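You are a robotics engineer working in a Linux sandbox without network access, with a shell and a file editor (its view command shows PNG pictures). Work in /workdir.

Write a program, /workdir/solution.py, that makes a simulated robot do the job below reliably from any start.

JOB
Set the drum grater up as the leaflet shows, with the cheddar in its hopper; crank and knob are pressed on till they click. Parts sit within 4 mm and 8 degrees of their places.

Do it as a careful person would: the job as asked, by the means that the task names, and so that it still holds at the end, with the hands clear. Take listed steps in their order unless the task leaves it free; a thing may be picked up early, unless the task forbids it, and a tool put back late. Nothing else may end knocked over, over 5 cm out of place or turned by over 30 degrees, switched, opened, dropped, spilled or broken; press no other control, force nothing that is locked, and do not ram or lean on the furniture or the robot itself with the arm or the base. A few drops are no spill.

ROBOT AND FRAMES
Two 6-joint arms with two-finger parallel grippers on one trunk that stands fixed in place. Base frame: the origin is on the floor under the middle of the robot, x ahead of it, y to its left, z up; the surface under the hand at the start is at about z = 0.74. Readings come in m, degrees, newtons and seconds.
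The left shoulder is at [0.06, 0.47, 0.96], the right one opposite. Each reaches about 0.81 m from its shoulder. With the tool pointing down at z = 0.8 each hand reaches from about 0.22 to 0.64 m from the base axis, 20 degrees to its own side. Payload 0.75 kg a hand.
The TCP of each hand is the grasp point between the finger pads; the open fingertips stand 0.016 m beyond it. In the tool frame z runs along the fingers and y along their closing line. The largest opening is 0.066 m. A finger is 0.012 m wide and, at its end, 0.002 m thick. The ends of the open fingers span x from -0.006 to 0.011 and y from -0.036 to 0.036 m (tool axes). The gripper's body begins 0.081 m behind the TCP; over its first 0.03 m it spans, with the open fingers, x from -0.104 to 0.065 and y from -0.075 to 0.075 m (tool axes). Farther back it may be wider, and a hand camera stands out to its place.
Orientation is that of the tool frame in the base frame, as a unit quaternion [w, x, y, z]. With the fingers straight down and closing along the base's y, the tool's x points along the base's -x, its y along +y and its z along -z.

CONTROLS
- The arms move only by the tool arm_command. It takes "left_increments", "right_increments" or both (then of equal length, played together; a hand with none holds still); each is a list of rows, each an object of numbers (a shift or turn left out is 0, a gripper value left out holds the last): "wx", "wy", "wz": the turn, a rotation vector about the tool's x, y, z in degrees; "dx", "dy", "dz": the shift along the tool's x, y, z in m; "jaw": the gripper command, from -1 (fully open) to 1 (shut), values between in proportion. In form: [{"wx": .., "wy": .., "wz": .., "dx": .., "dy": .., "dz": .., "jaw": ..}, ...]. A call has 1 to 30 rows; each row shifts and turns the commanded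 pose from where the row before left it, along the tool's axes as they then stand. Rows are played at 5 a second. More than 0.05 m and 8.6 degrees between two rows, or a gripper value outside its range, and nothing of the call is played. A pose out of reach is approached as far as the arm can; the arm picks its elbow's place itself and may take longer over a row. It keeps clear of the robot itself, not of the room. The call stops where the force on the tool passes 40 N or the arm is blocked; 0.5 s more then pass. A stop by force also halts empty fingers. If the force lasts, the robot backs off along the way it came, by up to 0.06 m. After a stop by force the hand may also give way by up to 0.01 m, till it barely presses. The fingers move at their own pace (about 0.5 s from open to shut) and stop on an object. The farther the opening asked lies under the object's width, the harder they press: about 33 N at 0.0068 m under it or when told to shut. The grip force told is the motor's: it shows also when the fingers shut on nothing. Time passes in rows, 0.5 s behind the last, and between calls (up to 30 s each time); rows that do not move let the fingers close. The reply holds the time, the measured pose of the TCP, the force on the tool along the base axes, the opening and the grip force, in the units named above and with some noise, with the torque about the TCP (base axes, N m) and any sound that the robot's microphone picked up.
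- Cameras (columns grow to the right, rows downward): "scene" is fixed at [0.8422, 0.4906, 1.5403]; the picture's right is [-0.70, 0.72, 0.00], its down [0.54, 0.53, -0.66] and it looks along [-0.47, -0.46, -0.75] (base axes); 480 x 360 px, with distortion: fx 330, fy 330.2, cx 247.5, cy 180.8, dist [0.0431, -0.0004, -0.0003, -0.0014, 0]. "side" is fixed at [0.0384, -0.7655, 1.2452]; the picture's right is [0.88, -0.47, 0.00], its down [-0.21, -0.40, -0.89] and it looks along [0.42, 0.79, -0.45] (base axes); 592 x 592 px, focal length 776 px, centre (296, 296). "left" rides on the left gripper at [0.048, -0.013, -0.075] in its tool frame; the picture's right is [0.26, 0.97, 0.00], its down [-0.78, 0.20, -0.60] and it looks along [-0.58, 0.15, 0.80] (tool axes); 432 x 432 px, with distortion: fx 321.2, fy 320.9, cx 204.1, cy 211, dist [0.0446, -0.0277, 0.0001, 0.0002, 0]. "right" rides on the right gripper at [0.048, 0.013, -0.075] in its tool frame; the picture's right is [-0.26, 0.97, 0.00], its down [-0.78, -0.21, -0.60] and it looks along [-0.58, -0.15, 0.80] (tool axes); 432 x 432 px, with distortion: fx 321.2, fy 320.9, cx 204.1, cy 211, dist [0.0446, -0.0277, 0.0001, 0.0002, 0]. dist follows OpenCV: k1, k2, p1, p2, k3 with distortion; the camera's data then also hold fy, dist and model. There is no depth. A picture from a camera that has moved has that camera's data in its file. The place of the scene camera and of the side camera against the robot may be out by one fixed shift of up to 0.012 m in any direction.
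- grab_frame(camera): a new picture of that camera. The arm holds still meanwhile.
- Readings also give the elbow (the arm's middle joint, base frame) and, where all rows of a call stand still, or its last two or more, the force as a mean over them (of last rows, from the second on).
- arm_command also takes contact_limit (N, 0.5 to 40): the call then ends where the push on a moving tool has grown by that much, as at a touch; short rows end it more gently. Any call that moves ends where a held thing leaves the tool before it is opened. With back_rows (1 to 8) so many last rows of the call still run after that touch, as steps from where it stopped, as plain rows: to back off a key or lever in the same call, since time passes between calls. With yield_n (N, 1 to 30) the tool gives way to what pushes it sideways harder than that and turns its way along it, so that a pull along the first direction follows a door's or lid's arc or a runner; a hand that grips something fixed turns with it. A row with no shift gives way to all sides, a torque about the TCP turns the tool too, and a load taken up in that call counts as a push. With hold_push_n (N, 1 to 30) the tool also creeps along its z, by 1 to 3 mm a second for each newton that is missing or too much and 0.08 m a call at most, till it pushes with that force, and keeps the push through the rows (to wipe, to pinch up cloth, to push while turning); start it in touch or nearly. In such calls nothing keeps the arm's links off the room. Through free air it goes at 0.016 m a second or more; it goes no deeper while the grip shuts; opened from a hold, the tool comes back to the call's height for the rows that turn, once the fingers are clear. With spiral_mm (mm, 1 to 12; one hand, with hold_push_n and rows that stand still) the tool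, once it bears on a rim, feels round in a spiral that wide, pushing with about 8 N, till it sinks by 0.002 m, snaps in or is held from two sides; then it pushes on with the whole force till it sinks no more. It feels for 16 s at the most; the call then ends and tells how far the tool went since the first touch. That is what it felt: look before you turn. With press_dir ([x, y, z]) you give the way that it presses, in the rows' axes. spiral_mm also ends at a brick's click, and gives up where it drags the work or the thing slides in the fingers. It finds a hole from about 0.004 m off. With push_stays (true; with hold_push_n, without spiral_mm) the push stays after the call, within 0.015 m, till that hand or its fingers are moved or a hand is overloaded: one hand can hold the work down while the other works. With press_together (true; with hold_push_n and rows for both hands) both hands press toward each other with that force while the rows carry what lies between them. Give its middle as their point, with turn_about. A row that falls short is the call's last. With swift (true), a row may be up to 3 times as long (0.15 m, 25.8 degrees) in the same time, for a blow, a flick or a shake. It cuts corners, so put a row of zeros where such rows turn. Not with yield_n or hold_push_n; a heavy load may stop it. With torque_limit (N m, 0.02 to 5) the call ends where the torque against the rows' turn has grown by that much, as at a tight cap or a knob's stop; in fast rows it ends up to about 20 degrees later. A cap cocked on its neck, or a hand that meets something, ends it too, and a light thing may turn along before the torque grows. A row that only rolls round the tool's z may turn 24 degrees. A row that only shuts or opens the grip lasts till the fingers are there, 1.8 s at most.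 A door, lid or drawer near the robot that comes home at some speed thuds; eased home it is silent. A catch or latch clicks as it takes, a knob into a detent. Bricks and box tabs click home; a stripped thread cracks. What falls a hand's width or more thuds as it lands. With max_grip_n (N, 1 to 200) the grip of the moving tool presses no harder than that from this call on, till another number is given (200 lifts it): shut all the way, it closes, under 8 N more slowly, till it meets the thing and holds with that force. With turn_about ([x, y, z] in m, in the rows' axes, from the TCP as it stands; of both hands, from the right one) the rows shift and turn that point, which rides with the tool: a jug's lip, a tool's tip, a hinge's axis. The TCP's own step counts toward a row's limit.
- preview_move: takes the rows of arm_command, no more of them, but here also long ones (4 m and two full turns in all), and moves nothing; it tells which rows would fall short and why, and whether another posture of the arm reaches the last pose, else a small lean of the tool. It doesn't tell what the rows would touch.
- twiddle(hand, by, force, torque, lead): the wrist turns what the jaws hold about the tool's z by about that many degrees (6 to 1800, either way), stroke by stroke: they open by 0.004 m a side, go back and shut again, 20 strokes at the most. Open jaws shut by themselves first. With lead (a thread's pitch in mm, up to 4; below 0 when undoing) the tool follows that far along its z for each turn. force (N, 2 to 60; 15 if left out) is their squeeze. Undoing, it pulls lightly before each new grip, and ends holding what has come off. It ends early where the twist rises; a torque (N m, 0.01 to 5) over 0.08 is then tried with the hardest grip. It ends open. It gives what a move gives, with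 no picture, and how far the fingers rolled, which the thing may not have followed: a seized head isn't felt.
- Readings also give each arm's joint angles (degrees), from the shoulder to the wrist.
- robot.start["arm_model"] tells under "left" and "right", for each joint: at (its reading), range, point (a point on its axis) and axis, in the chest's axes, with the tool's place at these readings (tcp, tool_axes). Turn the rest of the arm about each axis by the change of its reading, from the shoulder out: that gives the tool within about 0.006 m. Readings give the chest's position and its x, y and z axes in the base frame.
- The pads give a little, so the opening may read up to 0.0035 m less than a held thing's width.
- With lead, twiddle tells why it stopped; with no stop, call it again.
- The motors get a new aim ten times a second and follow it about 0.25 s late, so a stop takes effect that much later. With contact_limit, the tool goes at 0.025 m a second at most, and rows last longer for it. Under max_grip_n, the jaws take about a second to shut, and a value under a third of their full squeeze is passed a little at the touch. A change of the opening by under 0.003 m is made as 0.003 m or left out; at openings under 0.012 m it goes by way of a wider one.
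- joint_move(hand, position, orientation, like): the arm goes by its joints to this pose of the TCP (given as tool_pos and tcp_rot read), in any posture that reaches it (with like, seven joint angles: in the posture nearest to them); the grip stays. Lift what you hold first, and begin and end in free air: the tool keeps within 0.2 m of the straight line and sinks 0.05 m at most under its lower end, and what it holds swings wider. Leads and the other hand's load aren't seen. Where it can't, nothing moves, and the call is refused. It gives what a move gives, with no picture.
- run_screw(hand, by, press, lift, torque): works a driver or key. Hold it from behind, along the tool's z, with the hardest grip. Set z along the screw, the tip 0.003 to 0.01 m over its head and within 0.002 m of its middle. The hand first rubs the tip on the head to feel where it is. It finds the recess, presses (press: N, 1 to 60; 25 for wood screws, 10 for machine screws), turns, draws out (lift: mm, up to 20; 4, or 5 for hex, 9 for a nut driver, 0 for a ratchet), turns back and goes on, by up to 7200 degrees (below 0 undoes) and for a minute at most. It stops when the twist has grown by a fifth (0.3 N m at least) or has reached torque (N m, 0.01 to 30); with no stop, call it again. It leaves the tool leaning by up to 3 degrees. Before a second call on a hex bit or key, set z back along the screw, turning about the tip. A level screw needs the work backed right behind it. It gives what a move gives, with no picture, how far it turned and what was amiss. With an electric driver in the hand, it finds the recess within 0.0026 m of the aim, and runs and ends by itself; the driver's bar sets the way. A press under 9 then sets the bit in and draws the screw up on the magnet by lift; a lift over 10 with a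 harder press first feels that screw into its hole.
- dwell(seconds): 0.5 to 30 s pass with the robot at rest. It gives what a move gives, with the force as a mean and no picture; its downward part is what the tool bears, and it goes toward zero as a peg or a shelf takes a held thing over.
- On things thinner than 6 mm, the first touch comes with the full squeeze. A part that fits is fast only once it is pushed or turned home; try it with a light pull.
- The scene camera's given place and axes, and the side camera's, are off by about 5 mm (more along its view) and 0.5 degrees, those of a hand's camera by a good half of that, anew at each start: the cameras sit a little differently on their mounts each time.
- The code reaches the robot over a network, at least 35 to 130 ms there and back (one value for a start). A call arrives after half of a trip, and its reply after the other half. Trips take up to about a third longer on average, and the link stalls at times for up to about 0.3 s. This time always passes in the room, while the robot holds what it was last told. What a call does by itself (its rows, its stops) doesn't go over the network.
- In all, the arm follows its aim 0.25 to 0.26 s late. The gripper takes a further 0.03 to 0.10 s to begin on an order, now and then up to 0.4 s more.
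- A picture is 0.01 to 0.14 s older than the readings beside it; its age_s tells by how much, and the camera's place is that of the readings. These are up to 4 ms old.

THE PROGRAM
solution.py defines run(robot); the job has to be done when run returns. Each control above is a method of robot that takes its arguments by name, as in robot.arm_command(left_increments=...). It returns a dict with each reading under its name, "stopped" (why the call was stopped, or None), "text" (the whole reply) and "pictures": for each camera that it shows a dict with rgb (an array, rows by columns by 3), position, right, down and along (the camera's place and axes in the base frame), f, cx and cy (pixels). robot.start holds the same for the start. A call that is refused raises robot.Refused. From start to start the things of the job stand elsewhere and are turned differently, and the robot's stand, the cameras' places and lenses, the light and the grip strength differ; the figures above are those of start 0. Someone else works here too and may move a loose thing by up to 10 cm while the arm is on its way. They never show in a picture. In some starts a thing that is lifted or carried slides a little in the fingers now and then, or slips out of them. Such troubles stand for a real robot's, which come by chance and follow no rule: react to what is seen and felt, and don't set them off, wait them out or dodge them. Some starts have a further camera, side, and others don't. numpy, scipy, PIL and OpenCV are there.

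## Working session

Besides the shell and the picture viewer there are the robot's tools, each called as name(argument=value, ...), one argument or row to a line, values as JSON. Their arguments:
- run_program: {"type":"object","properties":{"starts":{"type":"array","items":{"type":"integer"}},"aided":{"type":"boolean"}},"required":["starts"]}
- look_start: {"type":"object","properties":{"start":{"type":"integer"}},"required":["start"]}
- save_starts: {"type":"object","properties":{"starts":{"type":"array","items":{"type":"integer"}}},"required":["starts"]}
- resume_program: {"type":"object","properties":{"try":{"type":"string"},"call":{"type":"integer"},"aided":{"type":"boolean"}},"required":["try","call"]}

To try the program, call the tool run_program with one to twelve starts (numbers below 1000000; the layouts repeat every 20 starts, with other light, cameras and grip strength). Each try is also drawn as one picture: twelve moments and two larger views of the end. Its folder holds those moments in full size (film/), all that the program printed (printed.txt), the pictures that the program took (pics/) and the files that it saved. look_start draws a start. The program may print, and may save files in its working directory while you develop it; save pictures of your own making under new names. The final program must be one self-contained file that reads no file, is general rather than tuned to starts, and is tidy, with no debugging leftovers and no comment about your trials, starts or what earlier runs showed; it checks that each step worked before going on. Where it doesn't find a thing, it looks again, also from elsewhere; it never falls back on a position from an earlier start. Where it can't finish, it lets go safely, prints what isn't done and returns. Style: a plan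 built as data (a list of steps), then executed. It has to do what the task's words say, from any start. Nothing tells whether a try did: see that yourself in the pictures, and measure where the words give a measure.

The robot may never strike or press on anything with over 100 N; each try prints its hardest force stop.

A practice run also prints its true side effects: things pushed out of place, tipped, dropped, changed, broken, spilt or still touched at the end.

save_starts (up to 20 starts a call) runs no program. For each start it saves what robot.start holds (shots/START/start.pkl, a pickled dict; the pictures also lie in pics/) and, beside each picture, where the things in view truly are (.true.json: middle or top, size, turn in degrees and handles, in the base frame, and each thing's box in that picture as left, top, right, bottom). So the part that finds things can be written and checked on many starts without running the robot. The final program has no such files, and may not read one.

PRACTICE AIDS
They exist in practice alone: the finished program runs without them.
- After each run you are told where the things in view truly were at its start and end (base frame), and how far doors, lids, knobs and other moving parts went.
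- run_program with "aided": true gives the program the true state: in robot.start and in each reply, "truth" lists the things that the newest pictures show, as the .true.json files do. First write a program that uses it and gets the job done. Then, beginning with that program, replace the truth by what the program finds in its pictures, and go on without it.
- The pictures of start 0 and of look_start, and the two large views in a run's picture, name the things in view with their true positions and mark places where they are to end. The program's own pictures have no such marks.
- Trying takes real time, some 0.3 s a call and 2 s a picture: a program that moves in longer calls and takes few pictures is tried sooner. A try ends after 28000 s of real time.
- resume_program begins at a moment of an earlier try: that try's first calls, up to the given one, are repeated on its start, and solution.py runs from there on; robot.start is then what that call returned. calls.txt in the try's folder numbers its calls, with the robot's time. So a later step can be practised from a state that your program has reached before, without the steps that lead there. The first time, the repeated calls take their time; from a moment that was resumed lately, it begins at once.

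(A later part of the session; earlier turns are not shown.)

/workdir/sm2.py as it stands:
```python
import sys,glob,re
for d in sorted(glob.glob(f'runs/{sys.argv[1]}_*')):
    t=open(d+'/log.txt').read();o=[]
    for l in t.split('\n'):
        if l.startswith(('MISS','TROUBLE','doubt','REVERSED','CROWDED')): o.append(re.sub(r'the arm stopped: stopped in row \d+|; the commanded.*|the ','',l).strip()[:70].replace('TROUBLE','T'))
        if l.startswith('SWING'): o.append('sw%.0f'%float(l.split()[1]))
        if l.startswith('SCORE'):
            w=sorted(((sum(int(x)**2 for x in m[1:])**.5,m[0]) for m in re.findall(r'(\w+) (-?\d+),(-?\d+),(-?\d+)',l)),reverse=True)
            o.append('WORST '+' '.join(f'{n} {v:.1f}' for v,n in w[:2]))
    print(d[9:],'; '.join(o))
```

run_program(
  starts=[46,47,48,49,50,51,52,53],
  aided=true,
)

```text
start 46: the program ran to its end; ended at 871 s after 405 calls; force stops 0; side effects: none; picture: runs/037_start46/film.png
truly, at the start (base frame, m): grater base middle [0.424, 0.051, 0.757], turned -70.0 degrees; grater post middle [0.381, -0.351, 0.791], turned -129.0 degrees; grater barrel middle [0.354, 0.246, 0.798], turned 142.0 degrees; grating drum middle [0.308, 0.368, 0.779], turned 90.0 degrees; grater hopper middle [0.524, -0.227, 0.763], turned -93.0 degrees; cheddar block middle [0.505, -0.331, 0.756], turned -30.0 degrees; grater pusher middle [0.343, -0.278, 0.782], turned 178.0 degrees; small blue bowl middle [0.421, 0.436, 0.775], turned 25.0 degrees; grater crank middle [0.296, -0.127, 0.764], turned 0.0 degrees; grater knob middle [0.283, -0.209, 0.764], turned 0.0 degrees; grater leaflet middle [0.624, 0.055, 0.873], turned -90.0 degrees; prep board middle [0.366, 0.32, 0.75], turned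 -90.0 degrees; prep board middle [0.349, -0.217, 0.746], turned -90.0 degrees
truly, at the end (base frame, m): grater base middle [0.393, 0.036, 0.757], turned -96.0 degrees; grater post middle [0.388, -0.003, 0.791], turned 84.0 degrees; grater barrel middle [0.388, -0.007, 0.86], turned -96.0 degrees; grating drum middle [0.388, -0.007, 0.863], turned 153.0 degrees; grater hopper middle [0.389, -0.002, 0.922], turned 174.0 degrees; cheddar block middle [0.391, -0.001, 0.909], turned -7.0 degrees; grater pusher middle [0.39, -0.002, 0.96], turned 84.0 degrees; small blue bowl middle [0.396, 0.074, 0.775], turned 138.0 degrees; grater crank middle [0.382, -0.062, 0.832], turned 156.0 degrees; grater knob middle [0.38, -0.073, 0.801], turned -7.0 degrees; prep board middle [0.366, 0.32, 0.75], turned -90.0 degrees; prep board middle [0.349, -0.217, 0.746], turned -90.0 degrees
The grater is set up.

start 47: the program ran to its end; ended at 880 s after 407 calls; force stops 0; side effects: none; picture: runs/037_start47/film.png
truly, at the start (base frame, m): grater base middle [0.427, 0.137, 0.757], turned -46.0 degrees; grater post middle [0.483, -0.042, 0.791], turned -22.0 degrees; grater barrel middle [0.489, 0.332, 0.798], turned 101.0 degrees; grating drum middle [0.346, 0.467, 0.779], turned 87.0 degrees; grater hopper middle [0.414, -0.125, 0.778], turned -119.0 degrees; cheddar block middle [0.319, -0.22, 0.773], turned 49.0 degrees; grater pusher middle [0.57, -0.207, 0.761], turned 51.0 degrees; small blue bowl middle [0.513, 0.502, 0.775], turned 13.0 degrees; grater crank middle [0.346, -0.027, 0.764], turned 0.0 degrees; grater knob middle [0.333, -0.109, 0.764], turned 0.0 degrees; prep board middle [0.401, 0.416, 0.75], turned -93.0 degrees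; prep board middle [0.399, -0.117, 0.746], turned -90.0 degrees; grater leaflet middle [0.671, 0.088, 0.873], turned -87.0 degrees
truly, at the end (base frame, m): grater base middle [0.39, 0.133, 0.757], turned -85.0 degrees; grater post middle [0.394, 0.093, 0.791], turned -85.0 degrees; grater barrel middle [0.394, 0.09, 0.86], turned -85.0 degrees; grating drum middle [0.394, 0.09, 0.863], turned 9.0 degrees; grater hopper middle [0.394, 0.094, 0.922], turned 5.0 degrees; cheddar block middle [0.396, 0.094, 0.909], turned 5.0 degrees; grater pusher middle [0.396, 0.095, 0.96], turned -175.0 degrees; small blue bowl middle [0.387, 0.171, 0.775], turned 155.0 degrees; grater crank middle [0.399, 0.034, 0.832], turned 10.0 degrees; grater knob middle [0.4, 0.023, 0.801], turned 5.0 degrees; prep board middle [0.401, 0.416, 0.75], turned -93.0 degrees
The grater is set up.

start 48: the program ran to its end; ended at 901 s after 423 calls; force stops 0; side effects: none; picture: runs/037_start48/film.png
truly, at the start (base frame, m): grater base middle [0.531, 0.049, 0.757], turned -88.0 degrees; grater post middle [0.549, -0.119, 0.791], turned -112.0 degrees; grater barrel middle [0.542, 0.209, 0.798], turned -22.0 degrees; grating drum middle [0.379, 0.342, 0.779], turned 91.0 degrees; grater hopper middle [0.483, -0.213, 0.778], turned -174.0 degrees; cheddar block middle [0.352, -0.286, 0.773], turned 90.0 degrees; grater pusher middle [0.624, -0.233, 0.761], turned -177.0 degrees; small blue bowl middle [0.53, 0.399, 0.775], turned 39.0 degrees; grater crank middle [0.389, -0.138, 0.764], turned 1.0 degrees; grater knob middle [0.377, -0.22, 0.764], turned 1.0 degrees; prep board middle [0.438, 0.296, 0.75], turned -89.0 degrees; prep board middle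 [0.443, -0.227, 0.746], turned -89.0 degrees; grater leaflet middle [0.719, 0.078, 0.873], turned -85.0 degrees
truly, at the end (base frame, m): grater base middle [0.388, 0.03, 0.757], turned -97.0 degrees; grater post middle [0.383, -0.01, 0.791], turned -97.0 degrees; grater barrel middle [0.383, -0.013, 0.86], turned -97.0 degrees; grating drum middle [0.383, -0.014, 0.863], turned -4.0 degrees; grater hopper middle [0.384, -0.009, 0.922], turned 83.0 degrees; cheddar block middle [0.385, -0.008, 0.909], turned -7.0 degrees; grater pusher middle [0.385, -0.009, 0.96], turned 173.0 degrees; small blue bowl middle [0.393, 0.068, 0.775], turned -3.0 degrees; grater crank middle [0.377, -0.069, 0.832], turned -4.0 degrees; grater knob middle [0.376, -0.08, 0.801], turned -7.0 degrees; prep board middle [0.438, 0.296, 0.75], turned -89.0 degrees; prep board middle [0.443, -0.227, 0.746], turned -89.0 degrees
The grater is set up.

start 49: the program ran to its end; ended at 890 s after 424 calls; force stops 0; side effects: none; picture: runs/037_start49/film.png
truly, at the start (base frame, m): grater base middle [0.462, -0.04, 0.757], turned -92.0 degrees; grater post middle [0.432, -0.202, 0.791], turned -82.0 degrees; grater barrel middle [0.483, 0.23, 0.798], turned 82.0 degrees; grating drum middle [0.356, 0.272, 0.779], turned 89.0 degrees; grater hopper middle [0.495, -0.325, 0.778], turned -19.0 degrees; cheddar block middle [0.395, -0.352, 0.773], turned -22.0 degrees; grater pusher middle [0.454, -0.403, 0.782], turned -92.0 degrees; small blue bowl middle [0.358, 0.14, 0.775], turned 74.0 degrees; grater crank middle [0.341, -0.217, 0.764], turned -2.0 degrees; grater knob middle [0.325, -0.298, 0.764], turned -2.0 degrees; prep board middle [0.391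, -0.309, 0.746], turned -92.0 degrees; prep board middle [0.414, 0.224, 0.75], turned -91.0 degrees
truly, at the end (base frame, m): grater base middle [0.398, -0.025, 0.757], turned -89.0 degrees; grater post middle [0.399, -0.065, 0.791], turned 1.0 degrees; grater barrel middle [0.399, -0.069, 0.86], turned -90.0 degrees; grating drum middle [0.399, -0.069, 0.863], turned 3.0 degrees; grater hopper middle [0.399, -0.064, 0.922], turned -90.0 degrees; cheddar block middle [0.4, -0.064, 0.909], turned -90.0 degrees; grater pusher middle [0.401, -0.064, 0.96], turned -180.0 degrees; small blue bowl middle [0.397, 0.012, 0.775], turned 73.0 degrees; grater crank middle [0.399, -0.124, 0.832], turned 171.0 degrees; grater knob middle [0.399, -0.136, 0.801], turned 1.0 degrees; prep board middle [0.391, -0.309, 0.746], turned -92.0 degrees; prep board middle [0.414, 0.224, 0.75], turned -91.0 degrees
The grater is set up.

start 50: the program ran to its end; ended at 946 s after 457 calls; force stops 0; side effects: none; picture: runs/037_start50/film.png
truly, at the start (base frame, m): grater base middle [0.463, 0.153, 0.757], turned -105.0 degrees; grater post middle [0.549, -0.023, 0.762], turned -90.0 degrees; grater barrel middle [0.39, 0.32, 0.798], turned -21.0 degrees; grating drum middle [0.324, 0.475, 0.779], turned 84.0 degrees; grater hopper middle [0.444, -0.142, 0.778], turned 59.0 degrees; cheddar block middle [0.341, -0.18, 0.773], turned -44.0 degrees; grater pusher middle [0.456, -0.219, 0.782], turned -92.0 degrees; small blue bowl middle [0.484, 0.535, 0.775], turned -73.0 degrees; grater crank middle [0.343, -0.034, 0.764], turned -2.0 degrees; grater knob middle [0.327, -0.115, 0.764], turned -2.0 degrees; prep board middle [0.393, -0.125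, 0.746], turned -92.0 degrees; prep board middle [0.376, 0.421, 0.75], turned -96.0 degrees; grater leaflet middle [0.675, 0.155, 0.873], turned -90.0 degrees
truly, at the end (base frame, m): grater base middle [0.394, 0.116, 0.757], turned -88.0 degrees; grater post middle [0.395, 0.076, 0.791], turned 2.0 degrees; grater barrel middle [0.396, 0.072, 0.86], turned -88.0 degrees; grating drum middle [0.395, 0.072, 0.863], turned 171.0 degrees; grater hopper middle [0.396, 0.076, 0.922], turned -178.0 degrees; cheddar block middle [0.397, 0.077, 0.909], turned 92.0 degrees; grater pusher middle [0.396, 0.076, 0.96], turned -87.0 degrees; small blue bowl middle [0.393, 0.153, 0.775], turned 67.0 degrees; grater crank middle [0.398, 0.017, 0.832], turned 157.0 degrees; grater knob middle [0.398, 0.005, 0.801], turned 3.0 degrees; prep board middle [0.377, 0.421, 0.75], turned -96.0 degrees
Trouble: the hopper has shifted in the fingers
The grater is set up.

start 51: the program ran to its end; ended at 1089 s after 526 calls; force stops 0; side effects: none; picture: runs/037_start51/film.png
truly, at the start (base frame, m): grater base middle [0.499, 0.042, 0.757], turned 96.0 degrees; grater post middle [0.499, -0.196, 0.791], turned 134.0 degrees; grater barrel middle [0.366, 0.243, 0.798], turned -81.0 degrees; grating drum middle [0.39, 0.371, 0.779], turned 83.0 degrees; grater hopper middle [0.475, -0.279, 0.778], turned 105.0 degrees; cheddar block middle [0.347, -0.3, 0.773], turned 130.0 degrees; grater pusher middle [0.624, -0.306, 0.761], turned 57.0 degrees; small blue bowl middle [0.543, 0.451, 0.772], turned 144.0 degrees; grater crank middle [0.396, -0.127, 0.764], turned 0.0 degrees; grater knob middle [0.383, -0.209, 0.764], turned 0.0 degrees;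 prep board middle [0.449, -0.217, 0.746], turned -90.0 degrees
truly, at the end (base frame, m): grater base middle [0.396, 0.023, 0.757], turned -96.0 degrees; grater post middle [0.392, -0.017, 0.791], turned 174.0 degrees; grater barrel middle [0.392, -0.021, 0.86], turned -96.0 degrees; grating drum middle [0.392, -0.02, 0.863], turned 77.0 degrees; grater hopper middle [0.393, -0.017, 0.922], turned -6.0 degrees; cheddar block middle [0.393, -0.017, 0.909], turned -6.0 degrees; grater pusher middle [0.393, -0.018, 0.96], turned 84.0 degrees; small blue bowl middle [0.401, 0.061, 0.775], turned -13.0 degrees; grater crank middle [0.385, -0.075, 0.832], turned 167.0 degrees; grater knob middle [0.384, -0.087, 0.801], turned 173.0 degrees; prep board middle [0.441, 0.316, 0.75], turned -97.0 degrees; prep board middle [0.449, -0.217, 0.746], turned -90.0 degrees
Trouble: the grater is no longer as it was
The grater is set up.

start 52: the program ran to its end; ended at 925 s after 445 calls; force stops 0; side effects: none; picture: runs/037_start52/film.png
truly, at the start (base frame, m): grater base middle [0.481, 0.009, 0.757], turned -99.0 degrees; grater post middle [0.484, -0.102, 0.763], turned 175.0 degrees; grater barrel middle [0.398, 0.393, 0.798], turned -176.0 degrees; grating drum middle [0.304, 0.318, 0.779], turned 93.0 degrees; grater hopper middle [0.469, -0.355, 0.778], turned 61.0 degrees; cheddar block middle [0.317, -0.317, 0.773], turned 114.0 degrees; grater pusher middle [0.389, -0.371, 0.782], turned 8.0 degrees; small blue bowl middle [0.318, 0.165, 0.775], turned -179.0 degrees; grater crank middle [0.349, -0.173, 0.764], turned -5.0 degrees; grater knob middle [0.33, -0.253, 0.764], turned -5.0 degrees; prep board middle [0.395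, -0.267, 0.746], turned -95.0 degrees; prep board middle [0.364, 0.273, 0.75], turned -87.0 degrees
truly, at the end (base frame, m): grater base middle [0.373, 0.033, 0.757], turned -89.0 degrees; grater post middle [0.374, -0.007, 0.791], turned -179.0 degrees; grater barrel middle [0.374, -0.011, 0.86], turned -88.0 degrees; grating drum middle [0.374, -0.012, 0.863], turned 5.0 degrees; grater hopper middle [0.374, -0.007, 0.922], turned 2.0 degrees; cheddar block middle [0.376, -0.006, 0.909], turned 2.0 degrees; grater pusher middle [0.375, -0.006, 0.96], turned -88.0 degrees; small blue bowl middle [0.372, 0.071, 0.775], turned -37.0 degrees; grater crank middle [0.376, -0.067, 0.832], turned 5.0 degrees; grater knob middle [0.377, -0.079, 0.801], turned -180.0 degrees; prep board middle [0.364, 0.273, 0.75], turned -87.0 degrees; prep board middle [0.395, -0.267, 0.746], turned -95.0 degrees
Trouble: the barrel is no longer where it was
The grater is set up.

start 53: the program ran to its end; ended at 983 s after 450 calls; force stops 0; side effects: none; picture: runs/037_start53/film.png
truly, at the start (base frame, m): grater base middle [0.458, 0.113, 0.757], turned -95.0 degrees; grater post middle [0.538, 0.004, 0.756], turned -128.0 degrees; grater barrel middle [0.378, 0.312, 0.798], turned -73.0 degrees; grating drum middle [0.296, 0.426, 0.779], turned 90.0 degrees; grater hopper middle [0.403, -0.162, 0.778], turned 126.0 degrees; cheddar block middle [0.306, -0.233, 0.773], turned -7.0 degrees; grater pusher middle [0.465, -0.259, 0.782], turned -90.0 degrees; small blue bowl middle [0.428, 0.495, 0.775], turned -27.0 degrees; grater crank middle [0.346, -0.077, 0.764], turned 0.0 degrees; grater knob middle [0.333, -0.159, 0.764], turned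 0.0 degrees; prep board middle [0.399, -0.167, 0.746], turned -90.0 degrees; prep board middle [0.354, 0.378, 0.75], turned -90.0 degrees
truly, at the end (base frame, m): grater base middle [0.393, 0.084, 0.757], turned -92.0 degrees; grater post middle [0.391, 0.044, 0.791], turned -93.0 degrees; grater barrel middle [0.392, 0.04, 0.86], turned -93.0 degrees; grating drum middle [0.392, 0.041, 0.863], turned 89.0 degrees; grater hopper middle [0.392, 0.044, 0.922], turned -93.0 degrees; cheddar block middle [0.391, 0.045, 0.909], turned 177.0 degrees; grater pusher middle [0.391, 0.043, 0.96], turned 87.0 degrees; small blue bowl middle [0.394, 0.122, 0.775], turned 90.0 degrees; grater crank middle [0.388, -0.014, 0.832], turned 166.0 degrees; grater knob middle [0.387, -0.026, 0.801], turned 176.0 degrees; prep board middle [0.354, 0.378, 0.75], turned -90.0 degrees
Trouble: the arm stopped: stopped in row 14 (right hand): the held thing left the tool; the commanded pose is now the measured one
Trouble: the hopper has shifted in the fingers
The grater is set up.
```

```bash
cd /workdir && python3 sm2.py 037; for s in 50 51 53; do echo == $s; grep -v "steer" runs/037_start$s/log.txt | grep -B9 TROUBLE | cut -c1-230; done; grep -h "likeness hopper" runs/037*/log.txt | sort -k3 -n | head -5
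```

```text
start46 sw6; sw-0; WORST cheddar 3.6 knob 3.0
start47 sw1; WORST pusher 3.6 cheddar 3.2
start48 MISS drum 1; sw1; WORST cheddar 2.8 pusher 2.2
start49 sw6; sw-1; WORST pusher 2.2 knob 1.4
start50 MISS post 1; MISS post 1; MISS post 1; sw8; sw0; T 363 hopper has shifted in fingers; WORST cheddar 2.2 drum 1.4
start51 T 212 grater is no longer as it was; doubt barrel; doubt crank; sw9; sw-0; WORST drum 1.7 crank 1.7
start52 T 133 barrel is no longer where it was; doubt barrel; doubt hopper; sw1; WORST knob 2.4 cheddar 2.2
start53 T 225  (right hand): held thing left tool; sw7; sw-0; T 364 hopper has shifted in fingers; WORST knob 2.4 crank 2.4
== 50
  track hopper 0.64/227 rival 0.63 [0.74 0.74] [-0.17  0.06 -1.05 -0.1   0.41 -0.2 ] [0.03 0.01]
  likeness hopper 1.93
 observe 358 ['right'] lost [] barrel[-0.1  0.5  0.4] tilt 0.2/0 hopper[-0.3 -0.9  0.3] tilt 0.4/1
plan hopper [(0), (1)] right [(0.0), (1.54)] tool [ 0.55 -0.33 -0.77] [-0.03  0.65 -0.76] 0.045
== state hopper call 358 t 728.4 cpu 144 wall 876
  bearings left board:0.89/10 right board:0.85/24 cheddar:0.87/18 pusher:0.84/20 base:0.95/7 bowl:0.77/33 barrel:0.82/235 drum:0.64/44 crank:0.85/7 knob:0.59/9 left:0.87/37 right:0.88/38 HL 9.00
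  track hopper 0.42/394 rival 0.61 [0.09 0.39] [ 0.93 -0.7  -1.51 -2.51 -0.69  0.32] [4.85 3.19]
  likeness hopper 1.85
 observe 363 ['left', 'right'] lost [] barrel[-0.2 -0.   0.3] tilt 0.2/0 hopper[ 0.1 -0.5  1. ] tilt 0.5/1
TROUBLE 363 the hopper has shifted in the fingers 
== 51
  likeness drum 1.39
 observe 205 ['left', 'right'] lost [] barrel[ 0.9  0.3 -0.1] tilt 0.1/0 drum[-0.8  0.1  0.8] tilt 89.9/90
   stroke [-2.22  0.    0.   -2.35  2.27  0.  ] [ 0.14  0.99 -0.  ]
   short drum 0.068 [2.02 0.55 7.74] [ 7.3 -0.2 -1.5]
   given way [ 0.62 -2.14  0.19  2.52  1.36 -0.56]
  bearings left board:0.88/13 right board:0.83/39 crank:0.86/24 pusher:0.78/23 base:0.31/30 bowl:0.50/73 post:0.61/24 barrel:0.42/95 left:0.55/27 right:0.74/35 HL 9.00
  track drum 0.62/125 rival 0.63 [0.44 0.43] [ 0.07  0.23  0.09 -1.8   0.12 -0.13] [0.46 0.56]
  likeness drum 1.3
 observe 211 ['left', 'right'] lost [] barrel[-1.1 11.7 -1. ] tilt 0.1/4 drum[-0.2 -0.5 -0.3] tilt 88.5/87
TROUBLE 212 the grater is no longer as it was 
== 53
  likeness crank 1.43
 observe 218 ['right'] lost [] drum[-0.5 -0.9  0.2] tilt 90.2/90 crank[-0.9 -1.3 -0.1] tilt 89.8/90
 gripped crank 0.0065 0.008 28.9
  bearings right:0.68/18 HL 9.00
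  track crank 0.72/65 rival 0.72 [0.43 0.43] [-0.76  0.08 -0.17  0.66  1.18  0.16] [0.21 0.06]
  likeness crank 1.5
 observe 224 ['right'] lost [] drum[-0.5 -1.   0.2] tilt 90.2/90 crank[-0.7 -1.4 -1. ] tilt 91.2/91
plan crank [(0), (21), (1)] right [(0.0), (1.55), (1.95), (1.91)] tool [-0.55  0.32 -0.77] [-0.39  0.68 -0.62] 0.0065
  !! 225 stopped in row 14 (right hand): the held thing left the tool; the commanded pose is now the measured one stopped in row 14 (right hand): the held thing left the tool; the commanded pose is now the measured one
TROUBLE 225 the arm stopped: stopped in row 14 (right hand): the held thing left the tool; the commanded pose is now the measured one 
--
  track hopper 0.53/228 rival 0.53 [0.6 0.6] [-0.53  0.52  0.42 -0.35  0.27 -0.04] [0.03 0.01]
  likeness hopper 1.6
 observe 357 ['right'] lost [] barrel[0.5 0.4 0.3] tilt 0.2/0 hopper[-0.1 -0.6  0. ] tilt 0.3/0
plan hopper [(0), (1)] right [(0.0), (1.51)] tool [ 0.3  -0.4  -0.86] [ 0.03  0.5  -0.86] 0.0449
== state hopper call 357 t 771.1 cpu 157 wall 945
  bearings left board:0.79/5 right board:0.86/28 cheddar:0.89/14 pusher:0.76/17 base:0.85/13 bowl:0.75/39 barrel:0.70/214 drum:0.67/60 crank:0.87/10 knob:0.75/12 left:0.92/35 right:0.63/37 HL 9.00
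  track hopper 0.39/338 rival 0.47 [0.24 0.38] [-0.31 -0.69  0.59 -1.44  0.3   0.26] [7.65 1.69]
  likeness hopper 1.44
 observe 364 ['left', 'right'] lost [] barrel[0.3 0.2 0.3] tilt 0.1/0 hopper[-0.6  0.1  0.4] tilt 1.6/3
TROUBLE 364 the hopper has shifted in the fingers 
  likeness hopper 0.35
  likeness hopper 1.44
  likeness hopper 1.45
  likeness hopper 1.47
  likeness hopper 1.47
```

run_program(
  starts=[54,55,56,57,58,59,60,61],
  aided=true,
)

```text
start 54: the program ran to its end; ended at 1017 s after 504 calls; force stops 0; side effects: none; picture: runs/038_start54/film.png
truly, at the start (base frame, m): grater base middle [0.478, 0.089, 0.757], turned -103.0 degrees; grater post middle [0.434, -0.109, 0.791], turned 127.0 degrees; grater barrel middle [0.504, 0.318, 0.798], turned -142.0 degrees; grating drum middle [0.35, 0.434, 0.779], turned 83.0 degrees; grater hopper middle [0.528, -0.159, 0.775], turned -136.0 degrees; cheddar block middle [0.431, -0.195, 0.773], turned -58.0 degrees; grater pusher middle [0.445, -0.258, 0.782], turned -91.0 degrees; small blue bowl middle [0.365, 0.293, 0.775], turned -56.0 degrees; grater crank middle [0.341, -0.084, 0.764], turned 4.0 degrees; grater knob middle [0.334, -0.167, 0.764], turned 5.0 degrees; prep board middle [0.401, -0.17, 0.746], turned -86.0 degrees; grater leaflet middle [0.671, 0.1, 0.873], turned -92.0 degrees
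truly, at the end (base frame, m): grater base middle [0.356, 0.068, 0.757], turned -88.0 degrees; grater post middle [0.358, 0.028, 0.791], turned -178.0 degrees; grater barrel middle [0.358, 0.024, 0.86], turned -87.0 degrees; grating drum middle [0.358, 0.024, 0.863], turned 40.0 degrees; grater hopper middle [0.358, 0.028, 0.922], turned -87.0 degrees; cheddar block middle [0.356, 0.027, 0.909], turned 93.0 degrees; grater pusher middle [0.357, 0.029, 0.96], turned 93.0 degrees; small blue bowl middle [0.355, 0.106, 0.775], turned 114.0 degrees; grater crank middle [0.361, -0.032, 0.832], turned 24.0 degrees; grater knob middle [0.362, -0.043, 0.801], turned 3.0 degrees; prep board middle [0.402, 0.379, 0.75], turned -97.0 degrees
Trouble: the grater is no longer as it was
Trouble: the post has shifted in the fingers
Trouble: the post has shifted in the fingers
The grater is set up.

start 55: the program ran to its end; ended at 1030 s after 515 calls; force stops 0; side effects: none; picture: runs/038_start55/film.png
truly, at the start (base frame, m): grater base middle [0.492, 0.047, 0.757], turned -74.0 degrees; grater post middle [0.433, -0.193, 0.791], turned -165.0 degrees; grater barrel middle [0.38, 0.258, 0.798], turned 102.0 degrees; grating drum middle [0.394, 0.38, 0.779], turned 82.0 degrees; grater hopper middle [0.523, -0.297, 0.778], turned 165.0 degrees; cheddar block middle [0.428, -0.26, 0.773], turned -178.0 degrees; grater pusher middle [0.448, -0.321, 0.782], turned 93.0 degrees; small blue bowl middle [0.567, 0.441, 0.775], turned 171.0 degrees; grater crank middle [0.371, -0.145, 0.764], turned 5.0 degrees; grater knob middle [0.365, -0.227, 0.764], turned 5.0 degrees; prep board middle [0.432, -0.23, 0.746], turned -85.0 degrees; prep board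 middle [0.445, 0.325, 0.75], turned -98.0 degrees; grater leaflet middle [0.725, 0.108, 0.873], turned -87.0 degrees
truly, at the end (base frame, m): grater base middle [0.394, 0.035, 0.757], turned -95.0 degrees; grater post middle [0.391, -0.004, 0.791], turned -95.0 degrees; grater barrel middle [0.391, -0.008, 0.86], turned -96.0 degrees; grating drum middle [0.39, -0.008, 0.863], turned 166.0 degrees; grater hopper middle [0.391, -0.004, 0.922], turned -6.0 degrees; cheddar block middle [0.392, -0.004, 0.909], turned -6.0 degrees; grater pusher middle [0.393, -0.004, 0.96], turned -6.0 degrees; small blue bowl middle [0.398, 0.073, 0.775], turned 130.0 degrees; grater crank middle [0.384, -0.064, 0.832], turned 163.0 degrees; grater knob middle [0.383, -0.075, 0.801], turned -6.0 degrees; prep board middle [0.445, 0.325, 0.75], turned -98.0 degrees; prep board middle [0.432, -0.23, 0.746], turned -85.0 degrees
Trouble: the bowl has shifted in the fingers
Trouble: the bowl does not go in
The grater is set up.

start 56: the program ran to its end; ended at 1062 s after 497 calls; force stops 0; side effects: none; picture: runs/038_start56/film.png
truly, at the start (base frame, m): grater base middle [0.427, 0.108, 0.757], turned -99.0 degrees; grater post middle [0.35, -0.006, 0.756], turned -79.0 degrees; grater barrel middle [0.376, 0.307, 0.798], turned 16.0 degrees; grating drum middle [0.335, 0.463, 0.779], turned 81.0 degrees; grater hopper middle [0.419, -0.166, 0.778], turned 27.0 degrees; cheddar block middle [0.44, -0.221, 0.773], turned -74.0 degrees; grater pusher middle [0.513, -0.262, 0.782], turned 100.0 degrees; small blue bowl middle [0.465, 0.51, 0.775], turned -91.0 degrees; grater crank middle [0.318, -0.117, 0.764], turned 15.0 degrees; grater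 knob middle [0.327, -0.199, 0.764], turned 15.0 degrees; prep board middle [0.393, -0.191, 0.746], turned -75.0 degrees; grater leaflet middle [0.674, 0.034, 0.873], turned -85.0 degrees; prep board middle [0.385, 0.407, 0.75], turned -99.0 degrees
truly, at the end (base frame, m): grater base middle [0.395, 0.066, 0.757], turned -87.0 degrees; grater post middle [0.397, 0.026, 0.791], turned -177.0 degrees; grater barrel middle [0.398, 0.022, 0.86], turned -88.0 degrees; grating drum middle [0.398, 0.023, 0.863], turned 44.0 degrees; grater hopper middle [0.398, 0.027, 0.922], turned 2.0 degrees; cheddar block middle [0.396, 0.028, 0.909], turned -88.0 degrees; grater pusher middle [0.397, 0.027, 0.96], turned -88.0 degrees; small blue bowl middle [0.393, 0.103, 0.775], turned 49.0 degrees; grater crank middle [0.4, -0.033, 0.832], turned 22.0 degrees; grater knob middle [0.401, -0.044, 0.801], turned 3.0 degrees; prep board middle [0.385, 0.407, 0.75], turned -99.0 degrees; prep board middle [0.393, -0.189, 0.746], turned -75.0 degrees
Trouble: the arm stopped: out of reach
Trouble: the arm stopped: out of reach
Trouble: the arm stopped: out of reach
Trouble: the arm stopped: out of reach
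Trouble: the arm stopped: out of reach
Trouble: the arm stopped: out of reach
Trouble: the arm stopped: stopped in row 6 (right hand): the held thing left the tool; the commanded pose is now the measured one
Trouble: the fingers missed the cheddar
Trouble: the arm is held up
The grater is set up.

start 57: the program ran to its end; ended at 815 s after 403 calls; force stops 0; side effects: none; picture: runs/038_start57/film.png
truly, at the start (base frame, m): grater base middle [0.494, 0.047, 0.757], turned -101.0 degrees; grater post middle [0.451, -0.195, 0.791], turned 150.0 degrees; grater barrel middle [0.429, 0.253, 0.798], turned 63.0 degrees; grating drum middle [0.371, 0.391, 0.779], turned 82.0 degrees; grater hopper middle [0.544, -0.239, 0.778], turned -30.0 degrees; cheddar block middle [0.346, -0.263, 0.773], turned 130.0 degrees; grater pusher middle [0.462, -0.315, 0.782], turned 107.0 degrees; small blue bowl middle [0.563, 0.425, 0.772], turned -147.0 degrees; grater crank middle [0.406, -0.124, 0.764], turned -5.0 degrees; grater knob middle [0.386, -0.204, 0.764], turned -5.0 degrees; prep board middle [0.451, -0.218, 0.746], turned -95.0 degrees; prep board middle [0.422, 0.336, 0.75], turned -98.0 degrees; grater leaflet middle [0.718, 0.013, 0.873], turned -84.0 degrees
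truly, at the end (base frame, m): grater base middle [0.394, 0.033, 0.757], turned -94.0 degrees; grater post middle [0.391, -0.006, 0.791], turned 176.0 degrees; grater barrel middle [0.391, -0.01, 0.86], turned -95.0 degrees; grating drum middle [0.391, -0.01, 0.863], turned 86.0 degrees; grater hopper middle [0.392, -0.006, 0.922], turned -4.0 degrees; cheddar block middle [0.393, -0.005, 0.909], turned -5.0 degrees; grater pusher middle [0.393, -0.006, 0.96], turned -4.0 degrees; small blue bowl middle [0.397, 0.071, 0.775], turned 175.0 degrees; grater crank middle [0.386, -0.066, 0.832], turned 116.0 degrees; grater knob middle [0.385, -0.077, 0.801], turned -5.0 degrees; prep board middle [0.422, 0.336, 0.75], turned -98.0 degrees; prep board middle [0.451, -0.218, 0.746], turned -95.0 degrees
The grater is set up.

start 58: the program ran to its end; ended at 938 s after 450 calls; force stops 0; side effects: none; picture: runs/038_start58/film.png
truly, at the start (base frame, m): grater base middle [0.442, 0.078, 0.757], turned -88.0 degrees; grater post middle [0.41, -0.292, 0.791], turned -146.0 degrees; grater barrel middle [0.499, 0.291, 0.798], turned -115.0 degrees; grating drum middle [0.329, 0.452, 0.779], turned 89.0 degrees; grater hopper middle [0.39, -0.152, 0.778], turned 93.0 degrees; cheddar block middle [0.51, -0.166, 0.773], turned -120.0 degrees; grater pusher middle [0.584, -0.249, 0.761], turned 82.0 degrees; small blue bowl middle [0.474, 0.491, 0.775], turned -137.0 degrees; grater crank middle [0.346, -0.077, 0.764], turned 0.0 degrees; grater knob middle [0.333, -0.159, 0.764], turned 0.0 degrees; prep board middle [0.399, -0.167, 0.746], turned -90.0 degrees; prep board middle [0.386, 0.403, 0.75], turned -91.0 degrees; grater leaflet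 middle [0.674, 0.105, 0.873], turned -90.0 degrees
truly, at the end (base frame, m): grater base middle [0.388, 0.086, 0.757], turned -98.0 degrees; grater post middle [0.383, 0.046, 0.791], turned 82.0 degrees; grater barrel middle [0.382, 0.042, 0.86], turned -98.0 degrees; grating drum middle [0.382, 0.042, 0.863], turned 166.0 degrees; grater hopper middle [0.383, 0.047, 0.922], turned -98.0 degrees; cheddar block middle [0.382, 0.047, 0.909], turned -8.0 degrees; grater pusher middle [0.382, 0.047, 0.96], turned 172.0 degrees; small blue bowl middle [0.394, 0.123, 0.775], turned -35.0 degrees; grater crank middle [0.374, -0.013, 0.832], turned 167.0 degrees; grater knob middle [0.372, -0.024, 0.801], turned -8.0 degrees; prep board middle [0.386, 0.403, 0.75], turned -91.0 degrees
The grater is set up.

start 59: the program ran to its end; ended at 936 s after 446 calls; force stops 0; side effects: none; picture: runs/038_start59/film.png
truly, at the start (base frame, m): grater base middle [0.431, 0.091, 0.757], turned -93.0 degrees; grater post middle [0.451, -0.093, 0.791], turned 50.0 degrees; grater barrel middle [0.331, 0.278, 0.798], turned 35.0 degrees; grating drum middle [0.308, 0.429, 0.779], turned 82.0 degrees; grater hopper middle [0.583, -0.19, 0.763], turned 89.0 degrees; cheddar block middle [0.315, -0.271, 0.773], turned -70.0 degrees; grater pusher middle [0.431, -0.242, 0.782], turned -75.0 degrees; small blue bowl middle [0.455, 0.411, 0.775], turned -120.0 degrees; grater crank middle [0.339, -0.086, 0.764], turned 3.0 degrees; grater knob middle [0.33, -0.168, 0.764], turned 3.0 degrees; prep board middle [0.396, -0.173, 0.746], turned -87.0 degrees; grater leaflet middle [0.674, 0.054, 0.873], turned -89.0 degrees; prep board middle [0.359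, 0.374, 0.75], turned -98.0 degrees
truly, at the end (base frame, m): grater base middle [0.375, 0.072, 0.757], turned -88.0 degrees; grater post middle [0.377, 0.032, 0.791], turned 91.0 degrees; grater barrel middle [0.377, 0.029, 0.86], turned -89.0 degrees; grating drum middle [0.377, 0.028, 0.863], turned 175.0 degrees; grater hopper middle [0.377, 0.033, 0.922], turned -179.0 degrees; cheddar block middle [0.375, 0.035, 0.909], turned -179.0 degrees; grater pusher middle [0.377, 0.032, 0.96], turned 91.0 degrees; small blue bowl middle [0.374, 0.11, 0.775], turned 3.0 degrees; grater crank middle [0.378, -0.027, 0.832], turned 176.0 degrees; grater knob middle [0.378, -0.039, 0.801], turned 1.0 degrees; prep board middle [0.359, 0.374, 0.75], turned -98.0 degrees
The grater is set up.

start 60: the program ran to its end; ended at 954 s after 458 calls; force stops 0; side effects: none; picture: runs/038_start60/film.png
truly, at the start (base frame, m): grater base middle [0.431, 0.005, 0.757], turned 2.0 degrees; grater post middle [0.423, -0.15, 0.791], turned -3.0 degrees; grater barrel middle [0.423, 0.248, 0.798], turned 9.0 degrees; grating drum middle [0.339, 0.355, 0.779], turned 83.0 degrees; grater hopper middle [0.469, -0.297, 0.778], turned -128.0 degrees; cheddar block middle [0.344, -0.359, 0.773], turned -72.0 degrees; grater pusher middle [0.402, -0.36, 0.782], turned -72.0 degrees; small blue bowl middle [0.507, 0.361, 0.775], turned 145.0 degrees; grater crank middle [0.333, -0.182, 0.764], turned 6.0 degrees; grater knob middle [0.329, -0.264, 0.764], turned 6.0 degrees; prep board middle [0.396, -0.265, 0.746], turned -84.0 degrees; prep board middle [0.391, 0.3, 0.75], turned -97.0 degrees
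truly, at the end (base frame, m): grater base middle [0.376, 0.031, 0.757], turned -87.0 degrees; grater post middle [0.379, -0.008, 0.791], turned -177.0 degrees; grater barrel middle [0.379, -0.012, 0.86], turned -87.0 degrees; grating drum middle [0.379, -0.011, 0.863], turned 174.0 degrees; grater hopper middle [0.379, -0.008, 0.922], turned 93.0 degrees; cheddar block middle [0.378, -0.007, 0.909], turned -177.0 degrees; grater pusher middle [0.38, -0.007, 0.96], turned 94.0 degrees; small blue bowl middle [0.375, 0.069, 0.775], turned 101.0 degrees; grater crank middle [0.382, -0.067, 0.832], turned 173.0 degrees; grater knob middle [0.382, -0.079, 0.801], turned 3.0 degrees; prep board middle [0.391, 0.3, 0.75], turned -97.0 degrees; prep board middle [0.395, -0.265, 0.746], turned -84.0 degrees
Trouble: the arm stopped: stopped in row 8 (right hand): the held thing left the tool; the commanded pose is now the measured one
The grater is set up.

start 61: the program ran to its end; ended at 996 s after 489 calls; force stops 0; side effects: none; picture: runs/038_start61/film.png
truly, at the start (base frame, m): grater base middle [0.488, 0.068, 0.757], turned -25.0 degrees; grater post middle [0.596, -0.075, 0.76], turned -12.0 degrees; grater barrel middle [0.394, 0.267, 0.798], turned 104.0 degrees; grating drum middle [0.411, 0.404, 0.779], turned 74.0 degrees; grater hopper middle [0.556, -0.202, 0.778], turned 104.0 degrees; cheddar block middle [0.393, -0.275, 0.773], turned -96.0 degrees; grater pusher middle [0.452, -0.268, 0.782], turned -98.0 degrees; small blue bowl middle [0.545, 0.315, 0.775], turned -143.0 degrees; grater crank middle [0.392, -0.125, 0.764], turned 3.0 degrees; grater knob middle [0.383, -0.207, 0.764], turned 3.0 degrees; prep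 board middle [0.453, 0.342, 0.75], turned -106.0 degrees; prep board middle [0.45, -0.212, 0.746], turned -87.0 degrees; grater leaflet middle [0.725, 0.055, 0.873], turned -90.0 degrees
truly, at the end (base frame, m): grater base middle [0.388, 0.031, 0.757], turned -91.0 degrees; grater post middle [0.387, -0.009, 0.791], turned 89.0 degrees; grater barrel middle [0.388, -0.012, 0.86], turned -91.0 degrees; grating drum middle [0.388, -0.012, 0.863], turned 174.0 degrees; grater hopper middle [0.387, -0.009, 0.922], turned 179.0 degrees; cheddar block middle [0.386, -0.008, 0.909], turned 179.0 degrees; grater pusher middle [0.387, -0.01, 0.96], turned 89.0 degrees; small blue bowl middle [0.389, 0.069, 0.775], turned 174.0 degrees; grater crank middle [0.386, -0.068, 0.832], turned 174.0 degrees; grater knob middle [0.385, -0.08, 0.801], turned -1.0 degrees; prep board middle [0.453, 0.342, 0.75], turned -106.0 degrees; prep board middle [0.449, -0.212, 0.746], turned -87.0 degrees
The grater is set up.
```

```bash
cd /workdir && python3 sm2.py 038
```

```text
start54 T 66 grater is no longer as it was; doubt base; T 143 post has shifted in fingers; doubt post; T 168 post has shifted in fingers; sw-4; sw1; WORST crank 2.4 knob 2.2
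start55 T 62 bowl has shifted in fingers; MISS bowl 1; MISS bowl 1; MISS bowl 1; MISS bowl 1; MISS bowl 1; MISS bowl 1; MISS bowl 1; T 114 bowl does not go in; doubt base; doubt bowl; MISS drum 1; sw5; sw-0; WORST pusher 2.2 knob 1.7
start56 T 315 arm stopped: out of reach; T 317 arm stopped: out of reach; T 319 arm stopped: out of reach; T 321 arm stopped: out of reach; T 323 arm stopped: out of reach; T 325 arm stopped: out of reach; sw5; sw0; T 393  (right hand): held thing left tool; T 409 fingers missed cheddar; T 427 arm is held up; WORST cheddar 2.2 drum 1.7
start57 sw-0; WORST cheddar 2.8 pusher 2.2
start58 sw8; sw-1; WORST pusher 1.4 knob 1.4
start59 doubt pusher; sw7; sw-1; WORST cheddar 3.2 knob 1.4
start60 T 219  (right hand): held thing left tool; doubt hopper; sw3; sw-0; WORST pusher 2.8 drum 2.4
start61 MISS barrel 1; MISS barrel 1; MISS drum 2; MISS drum 1; sw4; sw-1; WORST drum 2.4 knob 1.4
```

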